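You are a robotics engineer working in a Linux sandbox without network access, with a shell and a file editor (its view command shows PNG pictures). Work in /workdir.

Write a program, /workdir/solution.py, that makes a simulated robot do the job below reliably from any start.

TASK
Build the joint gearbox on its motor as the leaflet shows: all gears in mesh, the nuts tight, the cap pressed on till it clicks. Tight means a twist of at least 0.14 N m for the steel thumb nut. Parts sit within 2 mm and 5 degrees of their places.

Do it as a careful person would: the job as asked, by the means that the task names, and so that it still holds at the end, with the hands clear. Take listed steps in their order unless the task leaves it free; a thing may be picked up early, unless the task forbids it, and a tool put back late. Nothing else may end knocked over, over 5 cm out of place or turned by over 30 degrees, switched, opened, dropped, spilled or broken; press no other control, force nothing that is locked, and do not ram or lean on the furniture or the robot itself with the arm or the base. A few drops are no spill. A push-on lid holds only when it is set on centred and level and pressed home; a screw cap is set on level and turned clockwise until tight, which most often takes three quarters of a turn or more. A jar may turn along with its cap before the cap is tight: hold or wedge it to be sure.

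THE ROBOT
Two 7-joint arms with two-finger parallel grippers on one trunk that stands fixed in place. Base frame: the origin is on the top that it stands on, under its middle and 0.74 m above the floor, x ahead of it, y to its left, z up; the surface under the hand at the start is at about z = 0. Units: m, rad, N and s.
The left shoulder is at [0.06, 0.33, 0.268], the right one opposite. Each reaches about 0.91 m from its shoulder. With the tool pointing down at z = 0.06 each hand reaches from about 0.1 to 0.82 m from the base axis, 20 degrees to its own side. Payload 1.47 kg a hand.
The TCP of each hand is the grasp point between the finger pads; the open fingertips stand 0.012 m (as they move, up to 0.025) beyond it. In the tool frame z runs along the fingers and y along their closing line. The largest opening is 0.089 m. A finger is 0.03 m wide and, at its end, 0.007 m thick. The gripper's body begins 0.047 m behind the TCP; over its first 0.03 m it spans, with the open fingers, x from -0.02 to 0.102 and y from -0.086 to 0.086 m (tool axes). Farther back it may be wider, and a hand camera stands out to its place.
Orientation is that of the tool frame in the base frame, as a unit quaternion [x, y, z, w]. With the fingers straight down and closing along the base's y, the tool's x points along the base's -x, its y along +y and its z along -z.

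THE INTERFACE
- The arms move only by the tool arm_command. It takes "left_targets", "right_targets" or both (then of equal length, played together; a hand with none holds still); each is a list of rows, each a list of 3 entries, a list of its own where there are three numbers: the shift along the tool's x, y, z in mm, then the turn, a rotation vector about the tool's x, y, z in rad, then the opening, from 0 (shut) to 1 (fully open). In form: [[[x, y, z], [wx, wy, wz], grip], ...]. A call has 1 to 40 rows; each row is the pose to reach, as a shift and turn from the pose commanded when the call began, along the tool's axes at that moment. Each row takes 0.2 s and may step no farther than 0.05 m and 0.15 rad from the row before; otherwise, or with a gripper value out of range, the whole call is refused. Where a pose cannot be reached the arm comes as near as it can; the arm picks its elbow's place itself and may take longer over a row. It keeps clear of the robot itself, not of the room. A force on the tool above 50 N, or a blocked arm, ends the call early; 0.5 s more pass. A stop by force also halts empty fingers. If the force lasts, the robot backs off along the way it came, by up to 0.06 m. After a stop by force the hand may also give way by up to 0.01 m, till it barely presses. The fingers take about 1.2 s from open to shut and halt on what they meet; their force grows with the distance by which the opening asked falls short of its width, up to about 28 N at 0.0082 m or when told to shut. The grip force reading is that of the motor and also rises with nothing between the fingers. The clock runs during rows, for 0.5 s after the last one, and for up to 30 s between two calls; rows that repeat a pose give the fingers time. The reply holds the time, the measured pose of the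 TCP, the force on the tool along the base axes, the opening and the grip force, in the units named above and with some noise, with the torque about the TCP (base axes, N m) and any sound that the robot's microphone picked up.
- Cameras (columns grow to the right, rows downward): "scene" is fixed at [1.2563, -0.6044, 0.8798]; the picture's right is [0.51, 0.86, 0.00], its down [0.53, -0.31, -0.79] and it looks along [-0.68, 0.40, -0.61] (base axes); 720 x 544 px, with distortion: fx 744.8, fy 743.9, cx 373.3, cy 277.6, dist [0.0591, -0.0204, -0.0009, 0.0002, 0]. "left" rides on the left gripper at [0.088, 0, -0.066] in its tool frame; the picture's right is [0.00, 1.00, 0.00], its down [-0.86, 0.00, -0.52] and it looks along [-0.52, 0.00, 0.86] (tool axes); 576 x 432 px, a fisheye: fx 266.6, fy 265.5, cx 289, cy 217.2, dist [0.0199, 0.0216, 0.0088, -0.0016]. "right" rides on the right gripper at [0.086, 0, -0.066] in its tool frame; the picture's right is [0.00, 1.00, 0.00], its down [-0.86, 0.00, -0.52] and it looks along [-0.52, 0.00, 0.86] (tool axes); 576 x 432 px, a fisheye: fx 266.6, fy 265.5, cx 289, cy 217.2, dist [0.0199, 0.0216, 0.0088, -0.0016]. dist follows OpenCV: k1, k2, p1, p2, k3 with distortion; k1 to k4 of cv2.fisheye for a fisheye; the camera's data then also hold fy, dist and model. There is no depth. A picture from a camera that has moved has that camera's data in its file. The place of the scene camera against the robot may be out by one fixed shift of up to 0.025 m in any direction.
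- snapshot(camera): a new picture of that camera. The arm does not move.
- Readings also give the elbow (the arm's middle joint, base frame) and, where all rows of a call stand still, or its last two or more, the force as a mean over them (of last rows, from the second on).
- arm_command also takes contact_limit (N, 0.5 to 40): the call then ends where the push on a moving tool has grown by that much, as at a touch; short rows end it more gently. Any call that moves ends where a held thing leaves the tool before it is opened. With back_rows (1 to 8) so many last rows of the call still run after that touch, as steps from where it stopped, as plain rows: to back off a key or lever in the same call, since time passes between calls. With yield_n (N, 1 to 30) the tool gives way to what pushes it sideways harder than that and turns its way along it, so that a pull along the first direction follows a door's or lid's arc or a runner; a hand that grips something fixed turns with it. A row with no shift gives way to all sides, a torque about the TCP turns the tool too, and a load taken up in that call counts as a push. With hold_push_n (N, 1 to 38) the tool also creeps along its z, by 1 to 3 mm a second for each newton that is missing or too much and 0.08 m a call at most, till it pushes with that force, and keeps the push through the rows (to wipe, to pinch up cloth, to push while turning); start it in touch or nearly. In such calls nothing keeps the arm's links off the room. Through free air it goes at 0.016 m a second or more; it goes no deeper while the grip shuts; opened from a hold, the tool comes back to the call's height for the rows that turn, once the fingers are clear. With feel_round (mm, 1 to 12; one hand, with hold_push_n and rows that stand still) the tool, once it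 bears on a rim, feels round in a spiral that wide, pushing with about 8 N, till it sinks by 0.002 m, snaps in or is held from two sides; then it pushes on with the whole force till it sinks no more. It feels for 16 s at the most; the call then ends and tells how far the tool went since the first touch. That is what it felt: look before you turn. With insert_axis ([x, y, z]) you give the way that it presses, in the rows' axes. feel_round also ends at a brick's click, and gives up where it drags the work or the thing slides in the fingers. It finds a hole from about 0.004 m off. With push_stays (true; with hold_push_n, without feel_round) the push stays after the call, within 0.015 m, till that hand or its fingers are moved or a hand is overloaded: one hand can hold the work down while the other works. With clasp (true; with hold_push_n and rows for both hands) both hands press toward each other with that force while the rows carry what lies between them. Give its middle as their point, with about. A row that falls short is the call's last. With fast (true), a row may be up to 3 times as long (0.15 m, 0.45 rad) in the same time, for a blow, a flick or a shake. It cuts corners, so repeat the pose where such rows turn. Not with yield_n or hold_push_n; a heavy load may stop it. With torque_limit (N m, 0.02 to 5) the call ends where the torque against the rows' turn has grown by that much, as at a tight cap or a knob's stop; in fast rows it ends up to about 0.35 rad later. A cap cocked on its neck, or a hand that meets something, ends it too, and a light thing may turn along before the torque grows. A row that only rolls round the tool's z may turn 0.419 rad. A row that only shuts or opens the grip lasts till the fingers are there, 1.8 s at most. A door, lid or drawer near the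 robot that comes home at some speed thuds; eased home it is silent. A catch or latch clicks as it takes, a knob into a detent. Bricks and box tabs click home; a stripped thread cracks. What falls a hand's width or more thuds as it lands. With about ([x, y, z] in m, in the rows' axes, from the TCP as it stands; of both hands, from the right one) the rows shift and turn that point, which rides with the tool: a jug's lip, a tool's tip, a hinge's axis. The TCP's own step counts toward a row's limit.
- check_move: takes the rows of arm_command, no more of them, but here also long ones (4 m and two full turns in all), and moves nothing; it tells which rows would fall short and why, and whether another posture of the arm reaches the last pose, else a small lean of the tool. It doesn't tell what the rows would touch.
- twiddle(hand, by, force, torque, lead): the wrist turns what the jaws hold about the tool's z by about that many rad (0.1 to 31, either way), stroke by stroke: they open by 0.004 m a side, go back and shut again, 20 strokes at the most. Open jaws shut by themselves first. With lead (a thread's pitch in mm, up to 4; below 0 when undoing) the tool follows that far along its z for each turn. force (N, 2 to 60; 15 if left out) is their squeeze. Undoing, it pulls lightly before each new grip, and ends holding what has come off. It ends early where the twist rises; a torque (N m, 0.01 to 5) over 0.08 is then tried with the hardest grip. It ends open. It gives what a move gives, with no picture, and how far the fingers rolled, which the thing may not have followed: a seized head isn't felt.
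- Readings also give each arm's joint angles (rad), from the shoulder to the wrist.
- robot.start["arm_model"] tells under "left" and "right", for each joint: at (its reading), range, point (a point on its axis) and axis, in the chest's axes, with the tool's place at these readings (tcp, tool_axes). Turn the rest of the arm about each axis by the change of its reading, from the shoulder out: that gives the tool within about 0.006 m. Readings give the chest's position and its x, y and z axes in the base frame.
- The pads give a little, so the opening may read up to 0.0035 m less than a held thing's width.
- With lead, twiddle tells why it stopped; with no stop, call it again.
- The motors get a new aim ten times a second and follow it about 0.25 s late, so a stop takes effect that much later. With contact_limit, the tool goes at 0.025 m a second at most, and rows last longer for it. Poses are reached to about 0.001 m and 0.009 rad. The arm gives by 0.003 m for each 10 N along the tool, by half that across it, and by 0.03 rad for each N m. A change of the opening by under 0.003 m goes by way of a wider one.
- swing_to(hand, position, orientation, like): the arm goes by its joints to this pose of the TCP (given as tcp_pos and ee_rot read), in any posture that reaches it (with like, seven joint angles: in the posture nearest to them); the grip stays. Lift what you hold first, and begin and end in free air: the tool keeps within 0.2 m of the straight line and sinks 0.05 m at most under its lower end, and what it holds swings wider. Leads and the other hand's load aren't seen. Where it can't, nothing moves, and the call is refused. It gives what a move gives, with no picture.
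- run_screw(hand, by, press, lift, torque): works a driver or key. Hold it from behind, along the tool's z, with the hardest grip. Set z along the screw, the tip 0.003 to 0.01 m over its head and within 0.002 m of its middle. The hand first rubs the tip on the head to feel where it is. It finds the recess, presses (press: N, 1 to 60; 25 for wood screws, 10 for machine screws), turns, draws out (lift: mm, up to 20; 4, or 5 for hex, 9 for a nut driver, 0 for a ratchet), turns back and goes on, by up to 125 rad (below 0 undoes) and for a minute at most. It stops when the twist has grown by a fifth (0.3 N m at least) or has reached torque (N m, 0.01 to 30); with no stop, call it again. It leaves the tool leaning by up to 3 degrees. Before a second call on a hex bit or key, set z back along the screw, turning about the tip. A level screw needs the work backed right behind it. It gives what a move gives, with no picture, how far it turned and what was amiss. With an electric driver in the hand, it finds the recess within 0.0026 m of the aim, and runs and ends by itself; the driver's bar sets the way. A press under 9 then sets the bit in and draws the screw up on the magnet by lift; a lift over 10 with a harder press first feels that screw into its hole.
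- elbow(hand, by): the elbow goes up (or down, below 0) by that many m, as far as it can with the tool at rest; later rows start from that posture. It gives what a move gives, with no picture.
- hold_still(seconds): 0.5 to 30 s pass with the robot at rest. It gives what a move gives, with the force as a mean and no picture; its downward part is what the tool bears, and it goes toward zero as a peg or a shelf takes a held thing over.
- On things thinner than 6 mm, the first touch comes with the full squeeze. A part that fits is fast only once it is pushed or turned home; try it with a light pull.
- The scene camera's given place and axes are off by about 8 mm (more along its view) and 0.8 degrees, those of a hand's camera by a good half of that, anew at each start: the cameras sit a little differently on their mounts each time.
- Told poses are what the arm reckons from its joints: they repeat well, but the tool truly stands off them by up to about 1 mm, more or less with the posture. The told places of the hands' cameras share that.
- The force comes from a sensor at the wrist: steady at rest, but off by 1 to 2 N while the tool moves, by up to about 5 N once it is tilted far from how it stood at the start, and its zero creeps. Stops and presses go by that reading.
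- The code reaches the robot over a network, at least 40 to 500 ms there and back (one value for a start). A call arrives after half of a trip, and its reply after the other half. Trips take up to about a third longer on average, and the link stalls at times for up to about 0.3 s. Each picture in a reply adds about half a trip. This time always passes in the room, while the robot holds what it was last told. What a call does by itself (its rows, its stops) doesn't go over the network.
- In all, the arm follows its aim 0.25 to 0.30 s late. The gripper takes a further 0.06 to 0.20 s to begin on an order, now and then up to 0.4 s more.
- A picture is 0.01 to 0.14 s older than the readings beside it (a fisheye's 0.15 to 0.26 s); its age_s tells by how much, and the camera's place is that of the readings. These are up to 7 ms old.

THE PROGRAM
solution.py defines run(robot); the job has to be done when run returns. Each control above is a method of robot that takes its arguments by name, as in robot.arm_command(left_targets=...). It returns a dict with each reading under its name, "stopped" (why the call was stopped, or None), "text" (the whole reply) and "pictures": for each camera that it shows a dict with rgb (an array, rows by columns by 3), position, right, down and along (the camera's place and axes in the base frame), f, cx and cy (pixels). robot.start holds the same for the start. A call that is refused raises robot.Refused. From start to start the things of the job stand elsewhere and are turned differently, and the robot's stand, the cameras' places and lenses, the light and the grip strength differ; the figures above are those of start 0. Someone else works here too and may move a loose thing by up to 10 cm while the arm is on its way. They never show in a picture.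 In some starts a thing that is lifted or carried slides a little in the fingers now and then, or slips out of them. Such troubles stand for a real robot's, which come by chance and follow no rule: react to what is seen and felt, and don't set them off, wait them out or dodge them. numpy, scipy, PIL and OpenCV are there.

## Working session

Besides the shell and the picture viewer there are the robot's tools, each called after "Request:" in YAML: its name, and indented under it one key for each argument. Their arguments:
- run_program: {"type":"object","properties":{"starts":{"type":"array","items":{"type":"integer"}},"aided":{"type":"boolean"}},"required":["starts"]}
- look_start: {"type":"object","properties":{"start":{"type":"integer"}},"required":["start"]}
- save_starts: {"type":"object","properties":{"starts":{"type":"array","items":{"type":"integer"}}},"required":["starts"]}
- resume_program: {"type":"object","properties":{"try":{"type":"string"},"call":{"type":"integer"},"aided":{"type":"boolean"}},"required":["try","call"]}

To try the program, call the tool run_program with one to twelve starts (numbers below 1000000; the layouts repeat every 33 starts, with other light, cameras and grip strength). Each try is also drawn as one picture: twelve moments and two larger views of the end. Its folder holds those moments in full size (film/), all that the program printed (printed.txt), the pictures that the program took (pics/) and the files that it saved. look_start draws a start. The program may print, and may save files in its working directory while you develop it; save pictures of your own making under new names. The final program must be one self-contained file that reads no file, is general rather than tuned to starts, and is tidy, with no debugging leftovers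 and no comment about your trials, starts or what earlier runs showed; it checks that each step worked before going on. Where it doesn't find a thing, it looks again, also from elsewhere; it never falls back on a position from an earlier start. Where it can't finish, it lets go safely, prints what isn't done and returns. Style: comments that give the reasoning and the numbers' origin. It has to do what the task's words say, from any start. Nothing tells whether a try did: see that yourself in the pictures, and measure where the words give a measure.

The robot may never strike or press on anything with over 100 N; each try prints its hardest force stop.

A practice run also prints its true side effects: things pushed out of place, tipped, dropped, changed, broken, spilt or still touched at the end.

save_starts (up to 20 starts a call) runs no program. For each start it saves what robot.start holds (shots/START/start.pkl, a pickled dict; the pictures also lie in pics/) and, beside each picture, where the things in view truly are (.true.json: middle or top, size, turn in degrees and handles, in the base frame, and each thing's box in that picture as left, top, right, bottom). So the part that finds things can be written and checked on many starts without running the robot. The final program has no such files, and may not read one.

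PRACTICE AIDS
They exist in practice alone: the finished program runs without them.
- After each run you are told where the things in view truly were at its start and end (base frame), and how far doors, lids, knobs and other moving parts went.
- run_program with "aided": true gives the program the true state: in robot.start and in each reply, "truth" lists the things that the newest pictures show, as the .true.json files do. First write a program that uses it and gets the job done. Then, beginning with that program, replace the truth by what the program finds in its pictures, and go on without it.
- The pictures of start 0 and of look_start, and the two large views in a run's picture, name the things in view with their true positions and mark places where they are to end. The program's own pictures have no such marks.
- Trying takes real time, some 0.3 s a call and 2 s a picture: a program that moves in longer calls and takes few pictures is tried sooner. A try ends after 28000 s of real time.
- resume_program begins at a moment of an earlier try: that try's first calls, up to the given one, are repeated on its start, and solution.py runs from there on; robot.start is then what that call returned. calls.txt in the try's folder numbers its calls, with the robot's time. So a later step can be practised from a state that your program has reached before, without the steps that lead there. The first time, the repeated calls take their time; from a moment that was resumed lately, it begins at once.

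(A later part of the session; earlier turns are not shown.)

```bash
cd /workdir; cat src/60_job.py; cat dev/log.py dev/mk.sh
```

```text
# ============================================== The job ==============================================

HOVER = 0.075               # over a grasp: the whole part shows, at about 0.7 mm a pixel
OVER_MOTOR = 0.122          # the height of a carried part's foot before it is lowered
LEANS = (0.0, -0.35, -0.7, -1.0)    # for what lies out of upright reach; below 0 the camera is on top
NUT_TORQUE = 0.2            # the task asks for 0.14 at least


def grasps(part, lean):
    """Places and axes of the tool from which the fingers close on the part."""
    kind = part.kind
    if kind is RING:            # across its wall, with the inner pad on two teeth
        spokes = np.repeat(part.angle + np.arange(0, 42, 2) * kind.period, 2)
        yaws, spots = spokes + np.resize([0.5, -0.5], 42) * np.pi, part.place + 0.055 * heading(spokes)
    elif kind is CARRIER:       # across an arm, clear of the block under it
        spokes = np.repeat(part.angle + np.arange(3) * THIRD, 2)
        yaws, spots = spokes + np.resize([0, np.pi], 6), part.place + 0.031 * heading(spokes)
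    else:                       # a planet off the pads' middle, so that the fingers fit inside the ring
        yaws = np.arange(24) * np.pi / 12
        spots = part.place + heading(yaws) * (0.006 if kind is PLANET and not lean else 0)
    # Leaning fingers hold near their lower corner.
    axes, corner = pointing_down(yaws, lean), FINGER_HALF_WIDTH * np.sign(lean)
    places = spots - axes @ [corner * 2 / 3, 0, tip_length(kind.width)]
    places[:, 2] = part.place[2] + kind.tips - (axes @ [corner, 0, tip_length(kind.width)])[:, 2]
    return places, axes


def best_of(reaches):
    return min((reach for reach in reaches if reach), key=lambda reach: reach.cost, default=None)


class Job:
    def __init__(self, robot):
        self.robot, self.room = robot, Room()
        self.hands = [Hand(robot, side, self.room) for side in SIDES]
        self.hands[0].other, self.hands[1].other = self.hands[::-1]
        self.built = []         # (kind, its stud or None) of what is on the motor
        self.ring_angle = 0.0
        self.misses = []        # parts that turned out not to be there, or could not be grasped

    # ---- Getting to know the place ----

    def size_up(self):
        """Finds the motor and the leaflet roughly, without moving."""
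        pictures = self.robot.start["pictures"]
        for _ in range(3):
            views = [self.hands[0].view(pictures["scene"], own=False)]
            views += [hand.view(pictures[hand.side]) for hand in self.hands]
            motor, quality = fit_motor(views, find_motor(views))
            if quality > 0.35 and self.set_room(views, motor, doubt=0.02):
                return
            pictures = {name: self.robot.snapshot(camera=name)["pictures"][name] for name in pictures}
        raise Trouble("the motor and the leaflet were not found")

    def set_room(self, views, motor, doubt):
        """The bench ends at a wall behind the leaflet."""
        leaflet, toward, quality = fit_leaflet(views, motor)
        if quality > 0.12:
            self.room.motor, self.room.leaflet, self.room.doubt = motor, leaflet, doubt
            self.room.wall = (toward, motor.middle @ toward + BENCH_HALF)
        return quality > 0.12

    def look_from(self, hands, place, yaw):
        """A view from about that pose; nearer to the arm or turned a little if it has to be."""
        shifts, turns = (a.ravel() for a in np.meshgrid([0, 0.04, 0.08], [0, 0.35, -0.35]))
        reach = best_of(hand.reach(place + np.outer(shifts, unit(at_height(hand.arm.shoulder - place, 0))),
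                                   pointing_down(yaw + turns), extra=30 * shifts + np.abs(turns)) for hand in hands)
        if reach is None:
            return None
        reach.hand.travel(reach.posture)
        return reach.hand.look()

    def learn(self, hand):
        """Calibrates a hand's camera on the bare motor. Turning over one spot shows where the tool's
        axis is in the picture; two heights give its direction. The high views also show the parts."""
        hand.grip(FULL_OPENING)
        first = bearing(self.room.motor.middle - hand.arm.shoulder) + np.pi
        rounds = []
        for height, way in ((0.15, 1), (0.28, -1)):
            views = [self.look_from([hand], self.room.motor.middle + UP * height, first + way * step * THIRD)
                     for step in (-1, 0, 1)]
            rounds.append([view for view in views if view])
            if len(rounds[0]) < 2:
                raise Trouble(f"the {hand.side} hand can't get over the motor")
            mount, motor, miss = calibrate(sum(rounds, []), hand.told_mount, self.room.motor)
            note("calibrated", hand.side, (mount - hand.told_mount) / MM, motor.middle / MM, np.degrees(motor.square), miss)
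            if miss > 0.8:
                raise Trouble(f"the {hand.side} camera's views of the motor don't agree")
            hand.mount = mount
        motor.stud = find_stud(rounds[0], motor) if hand.other.motor is None else hand.other.motor.stud
        motor.stud += wrap(motor.square - motor.stud, np.pi / 2)
        hand.motor = motor
        self.set_room(sum(rounds, []), motor, doubt=0.004)
        for view in rounds[1]:
            spot(view, self.room)

    def candidates(self, kind):
        """What has been sighted of a kind, the likeliest first."""
        def worth(part):
            misses = sum(miss.kind is kind and apart(miss.place, part.place) < 0.02 for miss in self.misses)
            return part.trust - 10 * kind.radius - 0.4 * misses

        return sorted((part for part in self.room.parts if part.kind is kind and worth(part) > 0), key=worth)[::-1]

    def search(self, kind):
        """Looks over the bench from one place after another, till a part of that kind shows."""
        for radius, count, twist in ((0.0, 3, 1.0), (0.22, 8, 0.0), (0.30, 8, np.pi)):
            for angle in np.arange(count) * 2 * np.pi / count:
                if self.candidates(kind):
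                    return self.candidates(kind)[0]
                view = self.look_from(self.hands, self.room.motor.middle + radius * heading(angle) + UP * 0.25, angle + twist)
                if view:
                    spot(view, self.room)
        raise Trouble(f"no {kind.name} was found")

    # ---- Picking up ----

    def plan_grasp(self, part, hands, leans=LEANS):
        """The best way to grasp a part, upright if there is one, and the lean that it takes."""
        for lean in leans:
            reach = best_of(hand.reach(*grasps(part, lean), HOVER, part) for hand in hands)
            if reach:
                return reach, lean
        self.misses.append(part)
        raise Trouble(f"neither hand can get at the {part.kind.name}")

    def approach(self, kind):
        """Brings a hand over a part and measures it from there. Things get moved, so only that look counts."""
        for hand in self.hands:
            hand.jaws = kind.width + 0.014
        for _ in range(6):
            part = self.search(kind)
            reach, lean = self.plan_grasp(part, self.hands)
            hand = reach.hand
            hand.travel(reach.posture)
            hand.grip(kind.width + 0.014)
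            view = hand.look()
            spot(view, self.room)
            near = [seen for seen in self.room.parts if seen.kind is kind and apart(seen.place, part.place) < 0.025]
            if not near:
                note("gone", kind.name, part.place)
                continue
            part, quality = measure(view, near[0], 0.009)
            note("measured", hand.side, kind.name, part.place / MM, np.degrees(part.angle), quality, "lean", lean)
            if quality < 0.33:
                self.misses.append(part)
                continue
            self.room.parts[self.room.parts.index(near[0])] = part
            places, axes = grasps(part, lean)
            close = (apart(places, hand.place) < 0.03) & (np.abs(wrap(yaw_of(axes) - yaw_of(hand.axes))) < 0.3)
            reach = close.any() and hand.reach(places[close], axes[close], HOVER, part)
            if reach and hand.can_go(reach.place, reach.axes):
                return part, reach, lean
        raise Trouble(f"no {kind.name} could be measured")

    def fetch(self, kind):
        """Picks up a part of that kind with upright fingers, and returns the hand."""
        for _ in range(3):
            part, reach, lean = self.approach(kind)
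            hand = reach.hand
            hand.go(reach.place + UP * (HOVER - 0.02), reach.axes)
            if hand.lower(reach.place, reach.axes, 0.03, limit=6) > 0.002:
                raise Trouble(f"the fingers met something beside the {kind.name}")
            hand.grip(0.0)
            note("grip", kind.name, hand.width / MM, (hand.place - reach.place) / MM)
            if abs(hand.width - kind.width) > 0.0025:
                hand.grip(kind.width + 0.014)
                raise Trouble(f"what the fingers closed on was not as wide as a {kind.name}")
            # Closing has pushed the part to the middle between the pads.
            place = (part.place - hand.place) @ hand.axes
            place[1] = ((part.place - reach.place) @ reach.axes)[1]
            hand.held = Part(kind, place, part.angle - yaw_of(reach.axes if kind in (RING, CARRIER) else hand.axes))
            self.room.parts.remove(part)
            hand.go(reach.place + UP * HOVER, step=0.012)
            if not lean:
                return hand
            self.put_down(hand, lean)
        raise Trouble(f"the {kind.name} could not be brought into upright reach")

    def put_down(self, hand, lean=0.0):
        """Sets the held part on a free spot where this hand can take it with upright fingers."""
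        held, room = hand.held, self.room
        grid = np.array(list(itertools.product(np.arange(-0.3, 0.31, 0.03), repeat=2)))
        spots = room.motor.middle + np.c_[grid, np.zeros(len(grid))] @ turn(UP * room.motor.square).T
        free = np.minimum(room.distance(spots + UP * 0.01), room.part_distance(spots)) - held.kind.radius
        worth = np.minimum(free, 0.06) * 10 - np.abs(apart(spots, hand.arm.shoulder) - 0.45) - apart(spots, hand.place) / 4
        spots = spots[np.argsort(-worth)[:6]]
        yaws = yaw_of(hand.axes) + np.arange(8) * np.pi / 4
        axes = np.tile(pointing_down(yaws, lean), (len(spots), 1, 1))
        spots = np.repeat(spots, len(yaws), 0)
        reach = hand.reach(spots - axes @ held.place, axes, HOVER, extra=np.arange(len(spots)) // len(yaws) * 0.1)
        if reach is None:
            raise Trouble(f"there is no free spot for the {held.kind.name}")
        hand.travel(reach.posture)
        hand.lower(reach.place - UP * 0.001, reach.axes, 0.025, limit=4)
        room.parts.append(Part(held.kind, at_height(hand.place + hand.axes @ held.place, 0),
                               held.angle + yaw_of(hand.axes), trust=2 + 10 * held.kind.radius))
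        self.let_go(hand, HOVER)

    @staticmethod
    def let_go(hand, rise):
        """Opens just enough to be free, as room is short on the motor, and rises."""
        hand.held = None
        hand.grip(hand.width + 0.005)
        hand.go(hand.aim[0] + UP * rise, step=0.012)

    # ---- Building ----

    def finger_room(self, motor, places, axes, opening):
        """For each tool pose on the motor, the least distance from the fingers to what stands there."""
        soles = np.array([(x, side * (opening / 2 + out), tip_length(opening) - back)
                          for x in np.linspace(-1, 1, 7) * FINGER_HALF_WIDTH for side in (-1, 1)
                          for out, back in ((0, 0), (FINGER_THICKNESS, 0), (0.013, 0.012), (0.023, 0.031))])
        points = places[:, None] + soles @ axes.transpose(0, 2, 1)
        drums = [(None, SHAFT_RADIUS, SHAFT_TOP)]
        drums += [(stud, *size) for stud in range(3) for size in ((PIN_RADIUS, SHOULDER), (THREAD_RADIUS, STUD_TOP))]
        drums += [(stud, kind.width / 2, kind.home + kind.height) for kind, stud in self.built if stud is not None]
        gaps = [outside(apart(points, motor.seat(stud, 0)) - radius, points[..., 2] - top) for stud, radius, top in drums]
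        if self.built:
            gaps.append(outside(RING_BORE - apart(points, motor.middle), points[..., 2] - RING.home - RING.height))
        return np.min(gaps, (0, 2))

    def home_angles(self, kind, motor, stud):
        """The angles at which a part may go in. Teeth that meet have rolled equal arcs, so the
        ring's turn from a gap facing the stud sets the turn of that planet and of the sun."""
        spoke = motor.stud + (stud or 0) * THIRD
        rolled = wrap(self.ring_angle - spoke, RING.period) * RING.repeats
        first = spoke + {PLANET: rolled / PLANET.repeats, SUN: -rolled / SUN.repeats}.get(kind, 0)
        count = kind.repeats if kind in (PLANET, SUN, CARRIER) else 24
        return first + np.arange(count) * 2 * np.pi / count

    def plan_fit(self, hand):
        """The best way to bring the held part home, and the stud that it goes on."""
        held, kind = hand.held, hand.held.kind
        studs = [stud for stud in range(3) if (kind, stud) not in self.built] if COUNTS[kind] > 1 else [None]
        options = [(stud, angle) for stud in studs for angle in self.home_angles(kind, hand.motor, stud)]
        axes = pointing_down(np.array([angle for _, angle in options]) - held.angle)
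        places = np.array([hand.motor.seat(stud, kind.home) for stud, _ in options]) - axes @ held.place
        room = self.finger_room(hand.motor, places, axes, kind.width + 0.005)
        extra = np.where(room < -0.0015, np.inf, 600 * np.maximum(0.003 - room, 0))
        reach = hand.reach(places, axes, OVER_MOTOR - kind.home, self.room.motor, extra)
        if reach is None:
            raise Trouble(f"the {hand.side} hand can't bring the {kind.name} to its place")
        note("fit", kind.name, options[reach.index][0], "room", room[reach.index] / MM)
        return reach, options[reach.index][0]

    def slide_home(self, hand, reach):
        """Lowers a gear or the carrier to its seat. Where it bears on a rim, the hand feels round for
        the hole; where teeth bear on teeth, it turns the gear to and fro."""
        kind = hand.held.kind
        first_touch = RIM_TOP if kind is RING else SHAFT_TOP
        high = hand.lower(reach.place - UP * 0.0005, reach.axes, first_touch - kind.home + 0.008, limit=8)
        for _ in range(5):
            note("high", high / MM, (hand.place - reach.place) / MM)
            if high < 0.002:
                return
            teeth = {PLANET: RING.height, SUN: TEETH}.get(kind, 0)
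            if high < teeth + 0.002:
                hand.wiggle(kind.period / 2)
            else:
                hand.move(rest=1, hold_push_n=3, feel_round=4)
            hand.move(at_height(hand.aim[0], reach.place[2] - 0.0005), step=0.002, contact_limit=8)
            high = hand.place[2] - reach.place[2]
        raise Trouble(f"the {kind.name} stays {high / MM:.0f} mm above its seat")

    def screw_on(self, hand, reach):
        """Sets a nut on its stud and turns it down till it is tight. Its thread, of pitch 1 mm,
        begins 5.5 mm above its seat."""
        hand.lower(reach.place + UP * 0.005, reach.axes, 0.014, limit=3)
        hand.move(rest=3, hold_push_n=4)
        for _ in range(2):
            note("nut high", (hand.place - reach.place) / MM)
            if hand.place[2] < reach.place[2] + 0.0075:
                break
            hand.move(rest=1, hold_push_n=4, feel_round=3)
        else:
            raise Trouble("the nut did not find its stud")
        hand.held = None
        for _ in range(5):
            reply = hand.call(self.robot.twiddle, hand=hand.side, by=20, lead=1.0, torque=NUT_TORQUE)
            hand.aim, hand.jaws = (hand.place, hand.axes), hand.width
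            note("twiddle", (hand.place - reach.place) / MM, reply["stopped"], reply.get("fingers rolled"))
            if "torque asked" in (reply["stopped"] or ""):
                return
        raise Trouble("the nut did not come tight")

    def press_on(self, hand, reach):
        """Pushes the cap onto the shaft; it clicks at about 17 N, in its last millimetre."""
        hand.sounds = ""
        high = hand.lower(reach.place, reach.axes, SHAFT_TOP - CAP.home + 0.008, limit=5)
        note("cap high", high / MM)
        if high > 0.004:
            hand.move(rest=1, hold_push_n=3, feel_round=4)
        hand.move(at_height(hand.aim[0], reach.place[2] - 0.014), step=0.001, contact_limit=24)
        note("cap", (hand.place - reach.place) / MM, hand.sounds)
        if "snap" not in hand.sounds:
            raise Trouble("the cap did not click")

    def install(self, kind):
        hand = self.fetch(kind)
        note("held", kind.name, hand.held.place / MM, np.degrees(hand.held.angle))
        hand.look()
        reach, stud = self.plan_fit(hand)
        hand.travel(reach.posture)
        hand.look()
        {NUT: self.screw_on, CAP: self.press_on}.get(kind, self.slide_home)(hand, reach)
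        self.let_go(hand, 0.16 - hand.place[2])
        view = hand.look()
        part, quality = inspect(view, kind, hand.motor.seat(stud, kind.home))
        note("inspect", kind.name, (part.place - hand.motor.seat(stud, kind.home)) / MM, np.degrees(part.angle), quality)
        if kind in (RING, PLANET):
            ring, quality = inspect(view, RING, hand.motor.seat(None, RING.home))
            note("ring", np.degrees(ring.angle), quality)
            self.ring_angle = ring.angle
        self.built.append((kind, stud))

    def recover(self):
        """Gets the hands empty and clear of things."""
        for hand in self.hands:
            hand.jaws = 0.0 if hand.held else hand.width
            if hand.place[2] < 0.15:
                hand.move(at_height(hand.place, 0.16), step=0.012)
            if hand.held:
                self.put_down(hand)


def run(robot):
    job = Job(robot)
    job.size_up()
    for hand in sorted(job.hands, key=lambda hand: -hand.slack(hand.q).min()):
        job.learn(hand)
    note("parts", [(p.kind.name, (p.place[:2] / MM).round().tolist(), round(float(p.trust), 2)) for p in job.room.parts])
    for kind, count in COUNTS.items():
        for _ in range(count):
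            for attempt in range(4):
                try:
                    job.install(kind)
                    break
                except Trouble as trouble:
                    note("TROUBLE", trouble)
                    job.recover()
            else:
                return


# ---- development only ----
import pickle, time, traceback
LOG = []; STATE = {"t": 0, "job": None, "last": {}}
np.set_printoptions(precision=1, suppress=True, linewidth=200)
def note(*a):
    print("t%.0f" % STATE["t"], *[("%.2f" % x if isinstance(x, (float, np.floating)) else x) for x in a], flush=True)
class Spy:
    def __init__(s, robot): s.r = robot; s.start = robot.start; s.Refused = robot.Refused
    def __getattr__(s, name):
        def f(**k):
            o = getattr(s.r, name)(**k)
            if "t" in o: STATE["t"] = o["t"]; STATE["last"] = {a: b for a, b in o.items() if a not in ("pictures", "truth")}
            if o.get("stopped") or o.get("heard") or any("reach," in a for a in o): note("   <", name, (o.get("stopped") or "")[:150], o.get("heard", ""), [b[:100] for a, b in o.items() if "reach," in a] or "")
            if name == "snapshot":
                p = dict(o["pictures"][k["camera"]]); p["rgb"] = cv2.imencode(".png", p["rgb"])[1]
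                job = STATE["job"]; h = [h for h in job.hands if h.side == k["camera"]]; h = h[0] if h else None
                held = h and h.held and (h.held.kind.name, h.held.place.copy(), h.held.angle)
                LOG.append(dict(cam=k["camera"], pic=p, last=STATE["last"], truth=o.get("truth"), mount=h and h.mount.copy(), held=held,
                                who=[fr.name for fr in traceback.extract_stack()[-5:-1]]))
                if held and o.get("truth"):
                    want = h.place + h.axes @ h.held.place; T = [t for t in o["truth"] if h.held.kind.name in t["name"]]
                    if T:
                        t = min(T, key=lambda t: np.linalg.norm(np.array(t["centre"]) - want))
                        note("   pic", len(LOG) - 1, "true-held", (np.array(t["centre"]) - want - UP * h.held.kind.height / 2) @ h.axes / MM, "tilt", t["tilt"], "dyaw",
                             np.degrees(wrap(np.radians(t["yaw"] + 90 * (h.held.kind is CARRIER)) - h.held.angle - yaw_of(h.axes), h.held.kind.period)), "w", h.width / MM)
            return o
        return f
_run, _init = run, Job.__init__
def _init2(self, robot): _init(self, robot); STATE["job"] = self
Job.__init__ = _init2
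def run(robot):
    t0 = time.time()
    try: _run(Spy(robot))
    finally:
        pickle.dump(dict(start={k: v for k, v in robot.start.items() if k != "pictures"}, log=LOG), open("log.pkl", "wb"))
        note("END built", len(STATE["job"].built), "real %.0f s" % (time.time() - t0), "pics", len(LOG))
#!/bin/bash
# mk.sh [extra dev files...]: builds solution.py from the sections
cd /workdir; cat src/[0-9]*.py "$@" > solution.py; cp solution.py dev/sol.py
```

```bash
cd /workdir; cat runs/019_start3/printed.txt | cut -c1-260
```

```text
t24 calibrated left [ 3.5  0.3 -3.1  0.3  2.2  0.5] [279.9 119.9   0. ] 0.17 0.25
t38 calibrated left [ 3.2  0.9 -2.9  3.   3.4  0.6] [279.8 119.9   0. ] 0.22 0.33
t61 calibrated right [-0.8  0.3  1.5 -5.8  2.8  1. ] [280.2 119.7   0. ] 0.21 0.40
t74 calibrated right [-1.6 -0.1  1.7 -7.7  6.7  1.2] [280.1 119.7   0. ] 0.20 0.45
t74 parts [('sun gear', [229.0, 492.0], 0.84), ('planet gear', [152.0, 419.0], 0.84), ('carrier plate', [318.0, -81.0], 1.08), ('planet gear', [102.0, 227.0], 0.79), ('thumb nut', [207.0, -286.0], 0.69), ('ring gear', [294.0, 310.0], 1.31), ('shaft cap', [413.
t83 measured right ring gear [293.1 307.5   0. ] 0.87 0.64 lean 0.00
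t92 grip ring gear 11.60 [ 0.6  0.1 -0.6]
t94 held ring gear [ -0.2 -55.   31.4] 141.43
t95    pic 13 true-held [ 0.5  0.1 -0. ] tilt 0 dyaw -0.20 w 11.60
t95 fit ring gear None room 9.87
t102    pic 14 true-held [ 0.8  0.8 10.6] tilt 5 dyaw -0.17 w 12.00
t106    < arm_command stopped in row 7 (right hand): the force on the tool changed by as much as was asked; the commanded pose now lies on the row's line, as far along as t  
t106 high 6.35 [-0.1  0.3  5.9]
t124    < arm_command stopped in row 4 (right hand): the force on the tool changed by as much as was asked; the commanded pose now lies on the row's line, as far along as t  
t124 high 5.55 [-1.9  2.5  5.6]
t143    < arm_command stopped in row 3 (right hand): the force on the tool changed by as much as was asked; the commanded pose now lies on the row's line, as far along as t  
t143 high 5.25 [-1.2  1.6  5.3]
t159    < arm_command stopped in row 2 (right hand): it sank and bears again, or is held from two sides; the commanded pose is now the measured one  
t161    < arm_command stopped in row 3 (right hand): the force on the tool changed by as much as was asked; the commanded pose now lies on the row's line, as far along as t  
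t161 high 4.65 [-1.9  1.7  4.7]
t180    < arm_command stopped in row 4 (right hand): the force on the tool changed by as much as was asked; the commanded pose now lies on the row's line, as far along as t  
t180 high 4.75 [-4.5  2.1  4.8]
t198    < arm_command stopped in row 3 (right hand): the force on the tool changed by as much as was asked; the commanded pose now lies on the row's line, as far along as t  
t198 TROUBLE the ring gear stays 5 mm above its seat
t210    < arm_command stopped in row 12 (right hand): the force on the tool changed by as much as was asked; the commanded pose now lies on the row's line, as far along as   
t217 measured right ring gear [279. 330.   0.] -19.14 0.66 lean 0.00
t226 grip ring gear 11.60 [ 0.3 -0.1 -0.5]
t228 held ring gear [ -0.3 -55.   31.2] 141.43
t229    pic 16 true-held [ 0.6 -0.2  0.5] tilt 0 dyaw 0.12 w 11.60
t229 fit ring gear None room 10.00
t236    pic 17 true-held [ 0.9 -0.  -0.2] tilt 0 dyaw 0.04 w 11.60
t240    < arm_command stopped in row 7 (right hand): the force on the tool changed by as much as was asked; the commanded pose now lies on the row's line, as far along as t  
t240 high 4.73 [0.3 0.7 4.2]
t258    < arm_command stopped in row 3 (right hand): the force on the tool changed by as much as was asked; the commanded pose now lies on the row's line, as far along as t  
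t258 high 4.03 [1.2 0.4 4. ]
t277    < arm_command stopped in row 3 (right hand): the force on the tool changed by as much as was asked; the commanded pose now lies on the row's line, as far along as t  
t277 high 3.83 [ 1.3 -0.1  3.8]
t282    < arm_command stopped in row 2 (right hand): it sank and bears again, or is held from two sides; the commanded pose is now the measured one  
t283    < arm_command stopped in row 3 (right hand): the force on the tool changed by as much as was asked; the commanded pose now lies on the row's line, as far along as t  
t283 high 3.73 [0.8 0.4 3.7]
t302    < arm_command stopped in row 2 (right hand): the force on the tool changed by as much as was asked; the commanded pose now lies on the row's line, as far along as t  
t302 high 3.23 [0.4 1.6 3.2]
t314    < arm_command stopped in row 2 (right hand): it sank and bears again, or is held from two sides; the commanded pose is now the measured one  
t315 TROUBLE the ring gear stays 3 mm above its seat
t326    < arm_command stopped in row 12 (right hand): the force on the tool changed by as much as was asked; the commanded pose now lies on the row's line, as far along as   
t334 measured right ring gear [279.3 330.6   0. ] -28.22 0.63 lean 0.00
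t343 grip ring gear 11.60 [ 0.1  0.2 -0.1]
t345 held ring gear [ -0.2 -55.   31.7] 141.43
t346    pic 19 true-held [ 0.6  0.1 -0.2] tilt 0 dyaw 0.24 w 11.60
t346 fit ring gear None room 9.86
t353    pic 20 true-held [ 1.2 -0.8  0.5] tilt 0 dyaw -0.21 w 11.60
t357 high 2.70 [0.1 0.  2.2]
t366    < arm_command stopped in row 2 (right hand): it sank and bears again, or is held from two sides; the commanded pose is now the measured one  
t367 high -0.20 [ 1.4  0.3 -0.2]
t371 inspect ring gear [ 0.5  0.  -1.1] 1.07 0.57
t371 ring 1.07 0.57
t378 measured right planet gear [234.2 -18.1   0. ] -2.12 0.62 lean 0.00
t387 grip planet gear 18.40 [ 0.1  0.1 -0.6]
t389 held planet gear [ 5.8 -0.  38.8] 42.80
t390    pic 23 true-held [ 0.5  0.1 -0.1] tilt 0 dyaw 0.12 w 18.40
t390 fit planet gear 1 room 2.59
t395    pic 24 true-held [-0.2 -0.5  0.5] tilt 1 dyaw 0.21 w 18.40
t402 high 0.57 [0.2 0.1 0.1]
t407 inspect planet gear [ 0.3  0.2 -0.4] 3.13 0.37
t407 ring 1.12 0.56
t418 measured left planet gear [151.9 422.6   0. ] -9.81 0.67 lean -0.70
t427 grip planet gear 18.40 [-0.2  0.   0.2]
t445 measured left planet gear [488.  420.5   0. ] -98.19 0.61 lean 0.00
t453 grip planet gear 18.80 [0.  0.  0.1]
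t455 held planet gear [ 5.9  0.  39.5] -38.09
t457    pic 28 true-held [-0.7 -0.1  0.1] tilt 0 dyaw 0.19 w 18.80
t457 fit planet gear 0 room 2.67
t463    pic 29 true-held [-0.3 -0.1 -0.1] tilt 0 dyaw -4.84 w 18.40
t470 high 0.99 [ 0.3 -0.1  0.5]
t475 inspect planet gear [ 0.  -0.1 -0.4] -2.94 0.29
t475 ring -0.09 0.57
t484 measured left planet gear [101.4 228.4   0. ] -4.50 0.68 lean -0.70
t492 grip planet gear 18.80 [-0.5  0.1  0.3]
t495 TROUBLE the robot refused a move: it found no way there; nothing moved
t506    < arm_command stopped in row 8 (left hand): the force on the tool changed by as much as was asked; the commanded pose now lies on the row's line, as far along as th  
t513 measured left planet gear [194.8 -90.5   0. ] -1.65 0.65 lean 0.00
t522 grip planet gear 18.80 [-0.2  0.6  0.2]
t524 held planet gear [ 5.9  0.  39.6] 133.32
t526    pic 33 true-held [-0.3  0.2 -0.1] tilt 0 dyaw 0.65 w 18.80
t526 fit planet gear 2 room 3.23
t532    pic 34 true-held [0.4 0.1 0.4] tilt 1 dyaw 5.52 w 18.40
t539 high 0.44 [ 0.4 -0.4 -0.1]
t544 inspect planet gear [-0.  -0.   0.3] 4.69 0.37
t544 ring 0.58 0.48
t553 measured left sun gear [229.6 495.    0. ] -8.59 0.41 lean -0.35
t561 grip sun gear 17.60 [ 0.4 -0.4 -0.7]
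t579 measured left sun gear [489.7 419.8   0. ] -94.71 0.58 lean 0.00
t587 grip sun gear 17.20 [ 0.4  0.1 -0.2]
t590 held sun gear [-0.   0.  39.1] 10.25
t591    pic 38 true-held [ 0.4 -0.4 -0.1] tilt 0 dyaw -3.29 w 17.20
t591 fit sun gear None room 1.69
t596    pic 39 true-held [ 0.8 -0.1  0.7] tilt 0 dyaw -3.00 w 17.20
t603 high 0.80 [ 0.4 -0.2  0.3]
t608 inspect sun gear [-0.   0.  -0.1] -5.08 0.28
t616 measured right carrier plate [316.1 -80.6  14. ] -1.87 0.68 lean 0.00
t624 grip carrier plate 20.00 [-0.1 -0.   0.3]
t627    < arm_command stopped in row 7 (right hand): the held thing left the tool; the commanded pose is now the measured one  
t627 TROUBLE the carrier plate slipped out of the fingers
t641 measured right carrier plate [334.9 -81.5  14. ] -5.31 0.66 lean 0.00
t650 grip carrier plate 0.00 [ 0.5 -0.1  0.2]
t652 TROUBLE what the fingers closed on was not as wide as a carrier plate
t658 measured right carrier plate [334.4 -81.6  14. ] -5.62 0.68 lean 0.00
t667 grip carrier plate 0.00 [0.1 0.1 0.4]
t668 TROUBLE what the fingers closed on was not as wide as a carrier plate
t675 measured right carrier plate [338.7 -79.6  14. ] -10.00 0.50 lean 0.00
t684 grip carrier plate 0.00 [-0.1 -0.1  0.1]
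t686 TROUBLE what the fingers closed on was not as wide as a carrier plate
t689 END built 5 real 984 s pics 46
```

```bash
cd /workdir; cat runs/019_start7/printed.txt | cut -c1-260; echo; cat runs/019_start0/printed.txt | cut -c1-260; ls -la runs/019_start0 runs/019_start3 runs/019_start7 | grep -E "printed|log.pkl|calls"
```

```text
t23 calibrated left [ 1.  -0.7  5.7  0.5 -1.2 -0.9] [353.5  99.1   0. ] -44.87 0.22
t36 calibrated left [ 0.3 -2.5  5.8 -7.6  2.   0.7] [353.5  99.    0. ] -44.87 0.26
t58 calibrated right [ 2.1 -1.5  1.4 -0.1 -0.3 -0.4] [353.   98.8   0. ] -44.88 0.30
t70 calibrated right [ 2.  -1.   1.7  2.5  0.3 -0.1] [353.   98.8   0. ] -44.88 0.33
t70 parts [('planet gear', [598.0, 426.0], 0.58), ('thumb nut', [375.0, -74.0], 0.81), ('ring gear', [471.0, 316.0], 1.26), ('carrier plate', [256.0, -50.0], 1.09), ('sun gear', [512.0, 191.0], 0.91), ('shaft cap', [159.0, -89.0], 0.69), ('planet gear', [239.0
t78 measured left ring gear [469.8 314.3   0. ] -1.94 0.63 lean 0.00
t86 grip ring gear 11.50 [0.  0.4 0.1]
t88 held ring gear [-0.2 55.  31.7] 201.43
t89    pic 13 true-held [ 0.7 -0.  -0. ] tilt 0 dyaw -0.04 w 11.50
t89 fit ring gear None room 3.30
t96    pic 14 true-held [ 0.9 -0.3 -0.3] tilt 0 dyaw 0.44 w 11.50
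t100    < arm_command stopped in row 7 (left hand): the force on the tool changed by as much as was asked; the commanded pose now lies on the row's line, as far along as th  
t100 high 4.22 [0.1 0.2 3.7]
t107    < arm_command stopped in row 2 (left hand): it sank and bears again, or is held from two sides; the commanded pose is now the measured one  
t108 high 0.12 [-0.7  0.2  0.1]
t112 inspect ring gear [-0.5 -0.4  0.3] -4.08 0.54
t112 ring -4.08 0.54
t117 measured left planet gear [338.2 264.3   0. ] -8.38 0.63 lean 0.00
t125 grip planet gear 18.70 [ 0.3  0.1 -0.1]
t127 held planet gear [ 5.9 -0.  39.3] 201.64
t128    pic 17 true-held [-0.2 -0.6  0.4] tilt 0 dyaw -0.62 w 18.70
t128 fit planet gear 1 room 2.93
t134    pic 18 true-held [ 0.3  0.1 -0.3] tilt 0 dyaw -0.09 w 18.70
t141 high 0.52 [ 0.1 -0.5  0. ]
t146 inspect planet gear [ 0.1 -0.   0. ] -2.81 0.36
t146 ring -4.22 0.53
t157 measured right planet gear [238.7 286.5   0. ] 7.00 0.62 lean 0.00
t165 grip planet gear 18.50 [ 0.4  0.8 -0.4]
t167 held planet gear [ 5.6  0.  39. ] 66.90
t168    pic 21 true-held [0.2 0.5 0.6] tilt 0 dyaw -0.00 w 18.50
t168 fit planet gear 0 room 1.03
t174    pic 22 true-held [ 0.8 -0.5  0.3] tilt 0 dyaw 0.81 w 18.50
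t182 high 0.71 [0.1 0.2 0.2]
t186 inspect planet gear [ 0.1  0.2 -1. ] -2.44 0.32
t186 ring -4.04 0.55
t194 measured left planet gear [604.  430.6   0. ] 2.81 0.62 lean 0.00
t202 grip planet gear 0.00 [ 0.  -0.  -0.3]
t203 TROUBLE what the fingers closed on was not as wide as a planet gear
t210 gone planet gear [0.6 0.4 0. ]
t319 TROUBLE no planet gear was found
t428 TROUBLE no planet gear was found
t537 TROUBLE no planet gear was found
t537 END built 3 real 645 s pics 80

t25 calibrated right [-2.5 -0.3 -0.4 -0.  -0.1  0.2] [430.5  30.3   0. ] 0.06 0.24
t38 calibrated right [-2.7 -0.2 -0.2  0.8  0.9  0.9] [430.6  30.3   0. ] 0.04 0.27
t62 calibrated left [-1.2 14.4 -6.2 27.  -1.5 -0.4] [431.   29.4   0. ] -0.10 0.35
t74 calibrated left [-0.1  7.6 -7.4 -1.9 -6.9 -0.7] [431.   29.3   0. ] -0.26 0.42
t74 parts [('ring gear', [194.0, 60.0], 1.3), ('thumb nut', [686.0, -47.0], 0.8), ('thumb nut', [745.0, -92.0], 0.74), ('planet gear', [207.0, -220.0], 0.86), ('planet gear', [278.0, -173.0], 0.88), ('carrier plate', [598.0, 146.0], 1.04), ('sun gear', [375.0,
t82 measured left ring gear [192.8  60.    0. ] 1.70 0.66 lean 0.00
t91 grip ring gear 11.60 [-0.1  0.4  0. ]
t93 held ring gear [ 0.4 55.  31.7] -55.71
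t94    pic 13 true-held [ 0.   0.8 -0.3] tilt 0 dyaw 0.44 w 11.60
t94 fit ring gear None room 4.64
t100    pic 14 true-held [-0.4 -0.2  0.7] tilt 0 dyaw -0.03 w 11.60
t104 high 1.49 [0.7 0.  1. ]
t109 inspect ring gear [ 0.5 -0.3  4.6] 1.67 0.50
t109 ring 1.67 0.50
t117 measured right planet gear [ 500.7 -107.4    0. ] -3.06 0.68 lean 0.00
t125 grip planet gear 18.10 [ 0.2 -0.1 -0.2]
t127 held planet gear [ 5.9 -0.  39.2] 131.91
t128    pic 17 true-held [-0.6 -0.3  0. ] tilt 0 dyaw 0.06 w 18.10
t128 fit planet gear 2 room 2.06
t136    pic 18 true-held [-0.9  0.2 -0.4] tilt 0 dyaw -0.46 w 18.10
t143 high 0.60 [-0.1 -0.3  0.1]
t148 inspect planet gear [-0.1 -0.   0.3] -13.00 0.43
t148 ring 1.79 0.47
t154 measured right planet gear [ 275.  -173.9    0. ] 0.06 0.66 lean 0.00
t162 grip planet gear 18.40 [0.4 0.1 0.1]
t164 held planet gear [ 6.3 -0.  39.5] -74.98
t165    pic 21 true-held [ 0.1 -0.6  0.3] tilt 0 dyaw -0.06 w 18.40
t165 fit planet gear 0 room 2.26
t172    pic 22 true-held [-0.6 -0.3  0.1] tilt 0 dyaw -0.04 w 18.40
t180 high 0.41 [-0.3  0.3 -0.1]
t184 inspect planet gear [-0.2 -0.1 -0.4] -12.88 0.31
t184 ring 2.30 0.56
t197 measured left planet gear [ 207.4 -220.7    0. ] -0.56 0.64 lean 0.00
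t205 grip planet gear 18.40 [-0.6  0.6  0. ]
t207 held planet gear [ 6.6 -0.  39.4] 269.11
t209    pic 25 true-held [-0.   0.4  0. ] tilt 0 dyaw 0.56 w 18.40
t209 fit planet gear 1 room 3.90
t213    pic 26 true-held [0.  0.7 0.3] tilt 0 dyaw 0.84 w 18.40
t218    < arm_command stopped in row 17 (left hand): the force on the tool changed by as much as was asked; the commanded pose now lies on the row's line, as far along as t  
t218 high 24.00 [ 0.9 -0.1 23.5]
t240 high -0.00 [-1.5 -0.1 -0. ]
t246 inspect planet gear [-0.5  0.6 -1.7] -8.63 0.40
t246 ring 2.25 0.53
t250 measured left sun gear [ 376.4 -124.8    0. ] -4.69 0.44 lean 0.00
t258 grip sun gear 17.50 [-0.2  0.1 -0.2]
t261 held sun gear [-0.3  0.  39.1] -19.75
t262    pic 29 true-held [ 0.7  0.2 -0.5] tilt 0 dyaw -0.31 w 17.50
t262 fit sun gear None room 2.74
t266    pic 30 true-held [ 1.   1.  -0.4] tilt 0 dyaw 0.21 w 17.50
t273 high 0.50 [-0.4  0.3  0. ]
t278 inspect sun gear [-0.2 -0.   8. ] 0.08 0.14
t282 measured left carrier plate [595.2 146.6  14. ] -26.56 0.79 lean 0.00
t291 grip carrier plate 20.00 [0.3 0.2 0. ]
t293 held carrier plate [31.2 -0.  25.7] 240.00
t294    pic 33 true-held [-5.7  0.8 -0.2] tilt 0 dyaw -0.49 w 20.00
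t294 fit carrier plate None room 3.73
t299    pic 34 true-held [-6.6  0.8  0.8] tilt 0 dyaw -0.68 w 20.00
t303    < arm_command stopped in row 9 (left hand): the force on the tool changed by as much as was asked; the commanded pose now lies on the row's line, as far along as th  
t303 high 17.05 [ 0.1  0.3 16.6]
t308    < arm_command stopped in row 2 (left hand): it sank and bears again, or is held from two sides; the commanded pose is now the measured one  
t309 high -0.15 [-0.5  0.7 -0.1]
t314 inspect carrier plate [-0.4  0.4 -0.8] -30.69 0.83
t320 measured left thumb nut [613.2 -93.4   0. ] 0.00 0.93 lean 0.00
t330 grip thumb nut 21.30 [ 0.1  0.6 -0.2]
t332 held thumb nut [ 0.4  0.  30.7] 269.84
t333    pic 37 true-held [-0.2  0.  -0.4] tilt 0 dyaw 82.00 w 21.30
t333 fit thumb nut 2 room 5.31
t338    pic 38 true-held [-0.4  0.4 -0. ] tilt 1 dyaw 81.49 w 21.30
t342    < arm_command stopped in row 8 (left hand): the force on the tool changed by as much as was asked; the commanded pose now lies on the row's line, as far along as th  
t343 nut high [-0.5  0.2  5.8]
t405 twiddle [-1.5 -0.3  2.4] None 17.63
t464 twiddle [-0.6 -1.  -0. ] None 16.23
t499    < twiddle the twist at the wrist rose to the torque asked for  
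t499 twiddle [-1.2  0.4  1.3] the twist at the wrist rose to the torque asked for 4.07
t503 inspect thumb nut [-0.5 -1.9  1.7] 0.00 0.41
t512 measured right thumb nut [682.2 -42.4   0. ] 0.00 0.96 lean 0.00
t522 grip thumb nut 21.30 [ 0.2  0.1 -0.2]
t525 held thumb nut [-0.3  0.  30.7] 149.87
t526    pic 41 true-held [-0.6 -0.1 -0.2] tilt 0 dyaw -137.00 w 21.30
t526 fit thumb nut 0 room 5.99
t533    pic 42 true-held [-1.2  0.5  0.3] tilt 0 dyaw -137.05 w 21.30
t537    < arm_command stopped in row 8 (right hand): the force on the tool changed by as much as was asked; the commanded pose now lies on the row's line, as far along as t  
t538 nut high [-0.4  0.5  5.6]
t602 twiddle [-0.9 -0.3  3.7] None 19.02
t664 twiddle [-0.5 -0.4  0.9] None 15.71
t690    < twiddle the twist at the wrist rose to the torque asked for  
t690 twiddle [-0.7  0.4  0.4] the twist at the wrist rose to the torque asked for 2.69
t694 inspect thumb nut [-0.5  0.2 -1.1] 0.00 0.62
t701 measured right thumb nut [740.2 -85.8   0. ] 0.00 0.96 lean -0.35
t710 grip thumb nut 21.30 [ 0.1  0.4 -0.2]
t727 measured right thumb nut [ 490.8 -180.6    0. ] 269.63 0.95 lean 0.00
t735 grip thumb nut 20.80 [ 0.1 -0.5 -0.4]
t737 held thumb nut [-0.5  0.  30.5] 194.59
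t738    pic 46 true-held [0.3 0.7 0.4] tilt 0 dyaw 159.37 w 20.80
t738 fit thumb nut 1 room 5.92
t743    pic 47 true-held [-0.4 -0.2  0. ] tilt 0 dyaw 159.05 w 20.80
t748    < arm_command stopped in row 7 (right hand): the force on the tool changed by as much as was asked; the commanded pose now lies on the row's line, as far along as t  
t749 nut high [ 0.3  0.3 10.1]
t754    < arm_command stopped in row 2 (right hand): it sank and bears again, or is held from two sides; the commanded pose is now the measured one  
t754 nut high [-1.1 -0.1  5.6]
t814 twiddle [-1.5  0.1  2.4] None 16.41
t874 twiddle [-1.3  0.6 -0.6] None 15.53
t910    < twiddle the twist at the wrist rose to the torque asked for  
t910 twiddle [-1.2  0.4 -2. ] the twist at the wrist rose to the torque asked for 5.78
t915 inspect thumb nut [-0.2 -0.2  0.7] 0.00 0.46
t922 measured right shaft cap [574.  -20.5   0. ] 0.00 0.90 lean 0.00
t930 grip shaft cap 17.50 [ 0.  -0.3  0.5]
t932 held shaft cap [-0.3  0.  39.8] -89.68
t933    pic 50 true-held [-0.7 -0.4 -0.2] tilt 0 dyaw -105.00 w 17.50
t933 fit shaft cap None room 3.70
t937    pic 51 true-held [-0.   0.7  0.4] tilt 0 dyaw -105.07 w 17.50
t941    < arm_command stopped in row 8 (right hand): the force on the tool changed by as much as was asked; the commanded pose now lies on the row's line, as far along as t  
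t941 cap high 10.30
t951    < arm_command stopped in row 2 (right hand): it sank and bears again, or is held from two sides; the commanded pose is now the measured one  
t954    < arm_command stopped in row 14 (right hand): the force on the tool changed by as much as was asked; the commanded pose now lies on the row's line, as far along as  snap 
t954 cap [-0.6 -0.9 -0.1] snap
t959 inspect shaft cap [-1.2  0.4 11.7] 0.00 0.28
t959 END built 10 real 1665 s pics 53
-rw-r--r--  1 agent agent     6905 Jan  1  1970 calls.txt
-rw-r--r--  1 agent agent 18150478 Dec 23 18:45 log.pkl
-rw-r--r--  1 agent agent     7595 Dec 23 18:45 printed.txt
-rw-r--r--  1 agent agent     7277 Jan  1  1970 calls.txt
-rw-r--r--  1 agent agent 17737946 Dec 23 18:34 log.pkl
-rw-r--r--  1 agent agent     8355 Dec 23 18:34 printed.txt
-rw-r--r--  1 agent agent     6822 Jan  1  1970 calls.txt
-rw-r--r--  1 agent agent 28577008 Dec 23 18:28 log.pkl
-rw-r--r--  1 agent agent     2707 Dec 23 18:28 printed.txt
```

View /workdir/runs/019_start3/film.png

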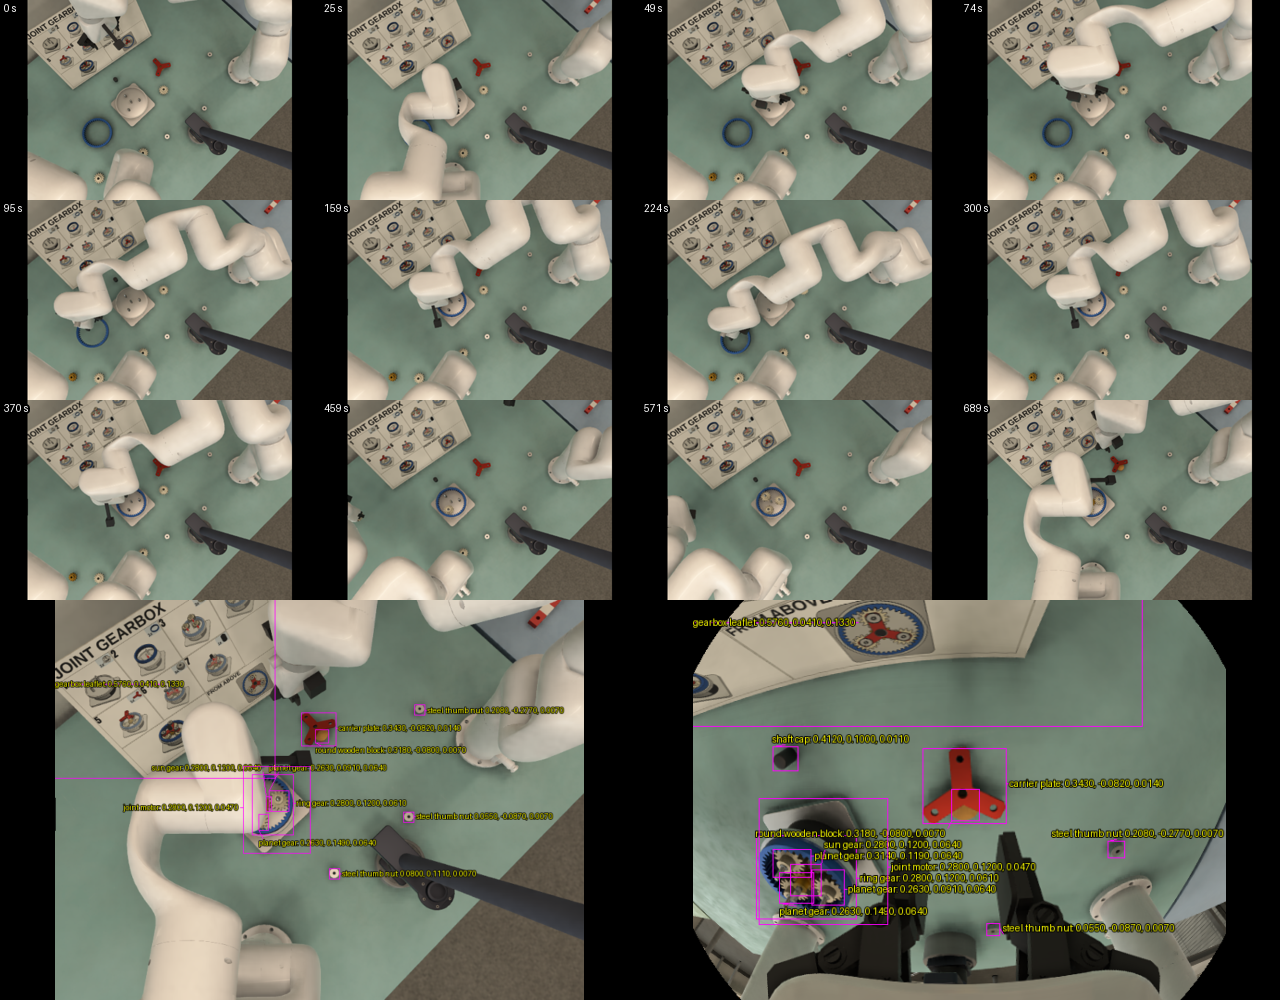

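```bash
cd /workdir; cat dev/d0.py; cat > dev/q1.py <<'E'
import pickle,sys,numpy as np
for r in sys.argv[2:]:
    L=pickle.load(open(f'/workdir/runs/{r}/log.pkl','rb'))['log']
    last=None
    for i,e in enumerate(L):
        T=[t for t in (e['truth'] or []) if sys.argv[1] in t['name']]
        s=[(t['centre'],t['size'],t['yaw'],t['tilt']) for t in T]
        if s and s!=last: print(r,i,e['cam'],e['who'][-3:-1],s)
        last=s or last
E
python dev/q1.py ring 019_start0 019_start3 | cut -c1-200 | head -60;  python dev/q1.py carrier 019_start3 | cut -c1-200; python dev/q1.py motor 019_start3 019_start0| cut -c1-200
```

```text
import sys,pickle,json,time; sys.path.insert(0,'/workdir/dev')
from sol import *
import sol
np.set_printoptions(precision=3,suppress=True,linewidth=190)
def start(s): return pickle.load(open(f'/workdir/shots/{s}/start.pkl','rb'))
def truth(s):
    out={}
    for c in ('scene','left','right'):
        for t in json.load(open(f'/workdir/shots/{s}/pics/000_{c}.true.json'))['things']: out[(t['name'],tuple(t['centre']))]=t
    return list(out.values())
def named(T,n): return [t for t in T if n in t['name']]
def save(name,rgb): cv2.imwrite(f'/workdir/pics/{name}.png',np.ascontiguousarray(rgb[...,::-1]))
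def grid(ims,cols):
    ims=[np.dstack([i]*3) if i.ndim==2 else i for i in ims]
    h=max(i.shape[0] for i in ims);w=max(i.shape[1] for i in ims)
    W=np.zeros((h*((len(ims)+cols-1)//cols),w*cols,3),np.uint8)
    for k,i in enumerate(ims): W[k//cols*h:k//cols*h+i.shape[0],k%cols*w:k%cols*w+i.shape[1]]=i
    return W
def u8(a): return np.clip(a,0,255).astype(np.uint8)
class Fake:
    class Refused(Exception): pass
    def __init__(s,d): s.start=d
def rig(d):
    room=Room(); r=Fake(d); H=[Hand(r,s,room) for s in SIDES]; H[0].other,H[1].other=H[1],H[0]; return room,H
def startviews(d,H): return [H[0].view(d['pictures']['scene'],False)]+[h.view(d['pictures'][h.side]) for h in H]
def overlay(v,pieces=(),pose=None,sc=1,box=None,gain=1.2,mask=True):
    im=v.rgb.astype(np.float32)*gain
    if mask: im[~v.known]=im[~v.known]*.6+[60,0,60]
    if box is None: box=(0,0,im.shape[1],im.shape[0])
    im=u8(cv2.resize(im[box[1]:box[3],box[0]:box[2]],None,fx=sc,fy=sc,interpolation=cv2.INTER_CUBIC))
    for item in pieces:
        o=item[1]; p=item[2] if len(item)>2 else pose
        for u in (v.pixels(placed(v,o,np.array([p],float))[0][0])-box[:2]+.5)*sc-.5: cv2.circle(im,(int(round(u[0])),int(round(u[1]))),1,(0,255,0) if sc>1.5 else (255,255,0),-1)
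    return im

def logviews(run,s=0,idx=None,mount=None):
    """views of an old experiment log, with a rig of that start"""
    d=start(s); room,H=rig(d); out=[]
    for i,(tag,c,o,last) in enumerate(pickle.load(open(f'/workdir/runs/{run}/log.pkl','rb'))):
        if idx is not None and i not in idx: continue
        for h in H: h.read(last)
        h=H[1] if c=='right' else H[0]
        if mount is not None and c=='right': h.mount=mount(h) if callable(mount) else mount
        v=h.view(o['pictures'][c],c!='scene'); v.tag=tag; v.truth=o.get('truth'); v.toolpose=(h.place,h.axes,h.width); out.append(v)
    return room,H,out
KN={'ring':RING,'planet':PLANET,'sun':SUN,'carrier':CARRIER,'nut':NUT,'cap':CAP}
def trueparts(T):
    out=[]
    for t in T:
        for n,k in KN.items():
            if n in t['name'] and 'block' not in t['name']: out.append(Part(k,np.array(t['centre'][:2]+[t['foot_top_z'][0]]),np.radians(t['yaw']+(90 if k is CARRIER else 0)))); break
    return out
def trueroom(room,T):
    m=named(T,'motor')[0]; l=named(T,'leaflet')[0]; mc=np.array(m['centre'])*[1,1,0]
    tb=heading(np.radians(l['yaw']+90)); tf=np.array(l['centre'])*[1,1,0]-tb*.0965
    room.motor=Motor(mc,np.radians(m['yaw']),np.radians(m['yaw']+90)); room.leaflet=(tf,tb); tw=heading(room.motor.stud); room.wall=(tw,mc@tw+.45); room.parts=trueparts(T)
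019_start0 0 right ['learn', 'look_from'] [([0.192, 0.06, 0.009], [0.122, 0.122, 0.017], 19.0, 0)]
019_start0 13 left ['run', 'install'] [([0.192, 0.061, 0.084], [0.122, 0.122, 0.017], 19.0, 0)]
019_start0 14 left ['run', 'install'] [([0.431, 0.03, 0.13], [0.122, 0.122, 0.017], -178.0, 0)]
019_start0 15 left ['run', 'install'] [([0.431, 0.029, 0.063], [0.122, 0.122, 0.017], -178.0, 2)]
019_start0 23 right ['run', 'install'] [([0.43, 0.03, 0.061], [0.122, 0.122, 0.017], -178.0, 0)]
019_start0 27 left ['run', 'install'] [([0.43, 0.029, 0.061], [0.122, 0.122, 0.017], -178.0, 0)]
019_start0 43 right ['run', 'install'] [([0.43, 0.029, 0.061], [0.122, 0.122, 0.017], -177.0, 0)]
019_start3 0 left ['learn', 'look_from'] [([0.294, 0.308, 0.009], [0.122, 0.122, 0.017], -179.0, 0)]
019_start3 13 right ['run', 'install'] [([0.293, 0.307, 0.084], [0.122, 0.122, 0.017], -179.0, 0)]
019_start3 14 right ['run', 'install'] [([0.28, 0.121, 0.12], [0.122, 0.122, 0.017], -75.0, 5)]
019_start3 15 right ['fetch', 'approach'] [([0.28, 0.33, 0.009], [0.122, 0.122, 0.017], 161.0, 0)]
019_start3 16 right ['run', 'install'] [([0.279, 0.33, 0.083], [0.122, 0.122, 0.017], 161.0, 0)]
019_start3 17 right ['run', 'install'] [([0.279, 0.121, 0.131], [0.122, 0.122, 0.017], -75.0, 0)]
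019_start3 18 right ['fetch', 'approach'] [([0.28, 0.331, 0.009], [0.122, 0.122, 0.017], 152.0, 0)]
019_start3 19 right ['run', 'install'] [([0.28, 0.33, 0.084], [0.122, 0.122, 0.017], 152.0, 0)]
019_start3 20 right ['run', 'install'] [([0.279, 0.12, 0.13], [0.122, 0.122, 0.017], -75.0, 0)]
019_start3 21 right ['run', 'install'] [([0.28, 0.121, 0.061], [0.122, 0.122, 0.017], -76.0, 0)]
019_start3 30 left ['run', 'install'] [([0.281, 0.119, 0.061], [0.122, 0.122, 0.017], -77.0, 0)]
019_start3 40 left ['run', 'install'] [([0.28, 0.12, 0.061], [0.122, 0.122, 0.017], -77.0, 0)]
019_start3 0 left ['learn', 'look_from'] [([0.324, -0.081, 0.017], [0.088, 0.076, 0.006], -92.0, 0)]
019_start3 42 left ['search', 'look_from'] [([0.343, -0.082, 0.014], [0.088, 0.076, 0.006], -95.0, 17)]
019_start3 0 left ['learn', 'look_from'] [([0.28, 0.12, 0.047], [0.14, 0.14, 0.094], -90.0, 0)]
019_start0 0 right ['learn', 'look_from'] [([0.43, 0.03, 0.047], [0.14, 0.14, 0.094], 0.0, 0)]
```

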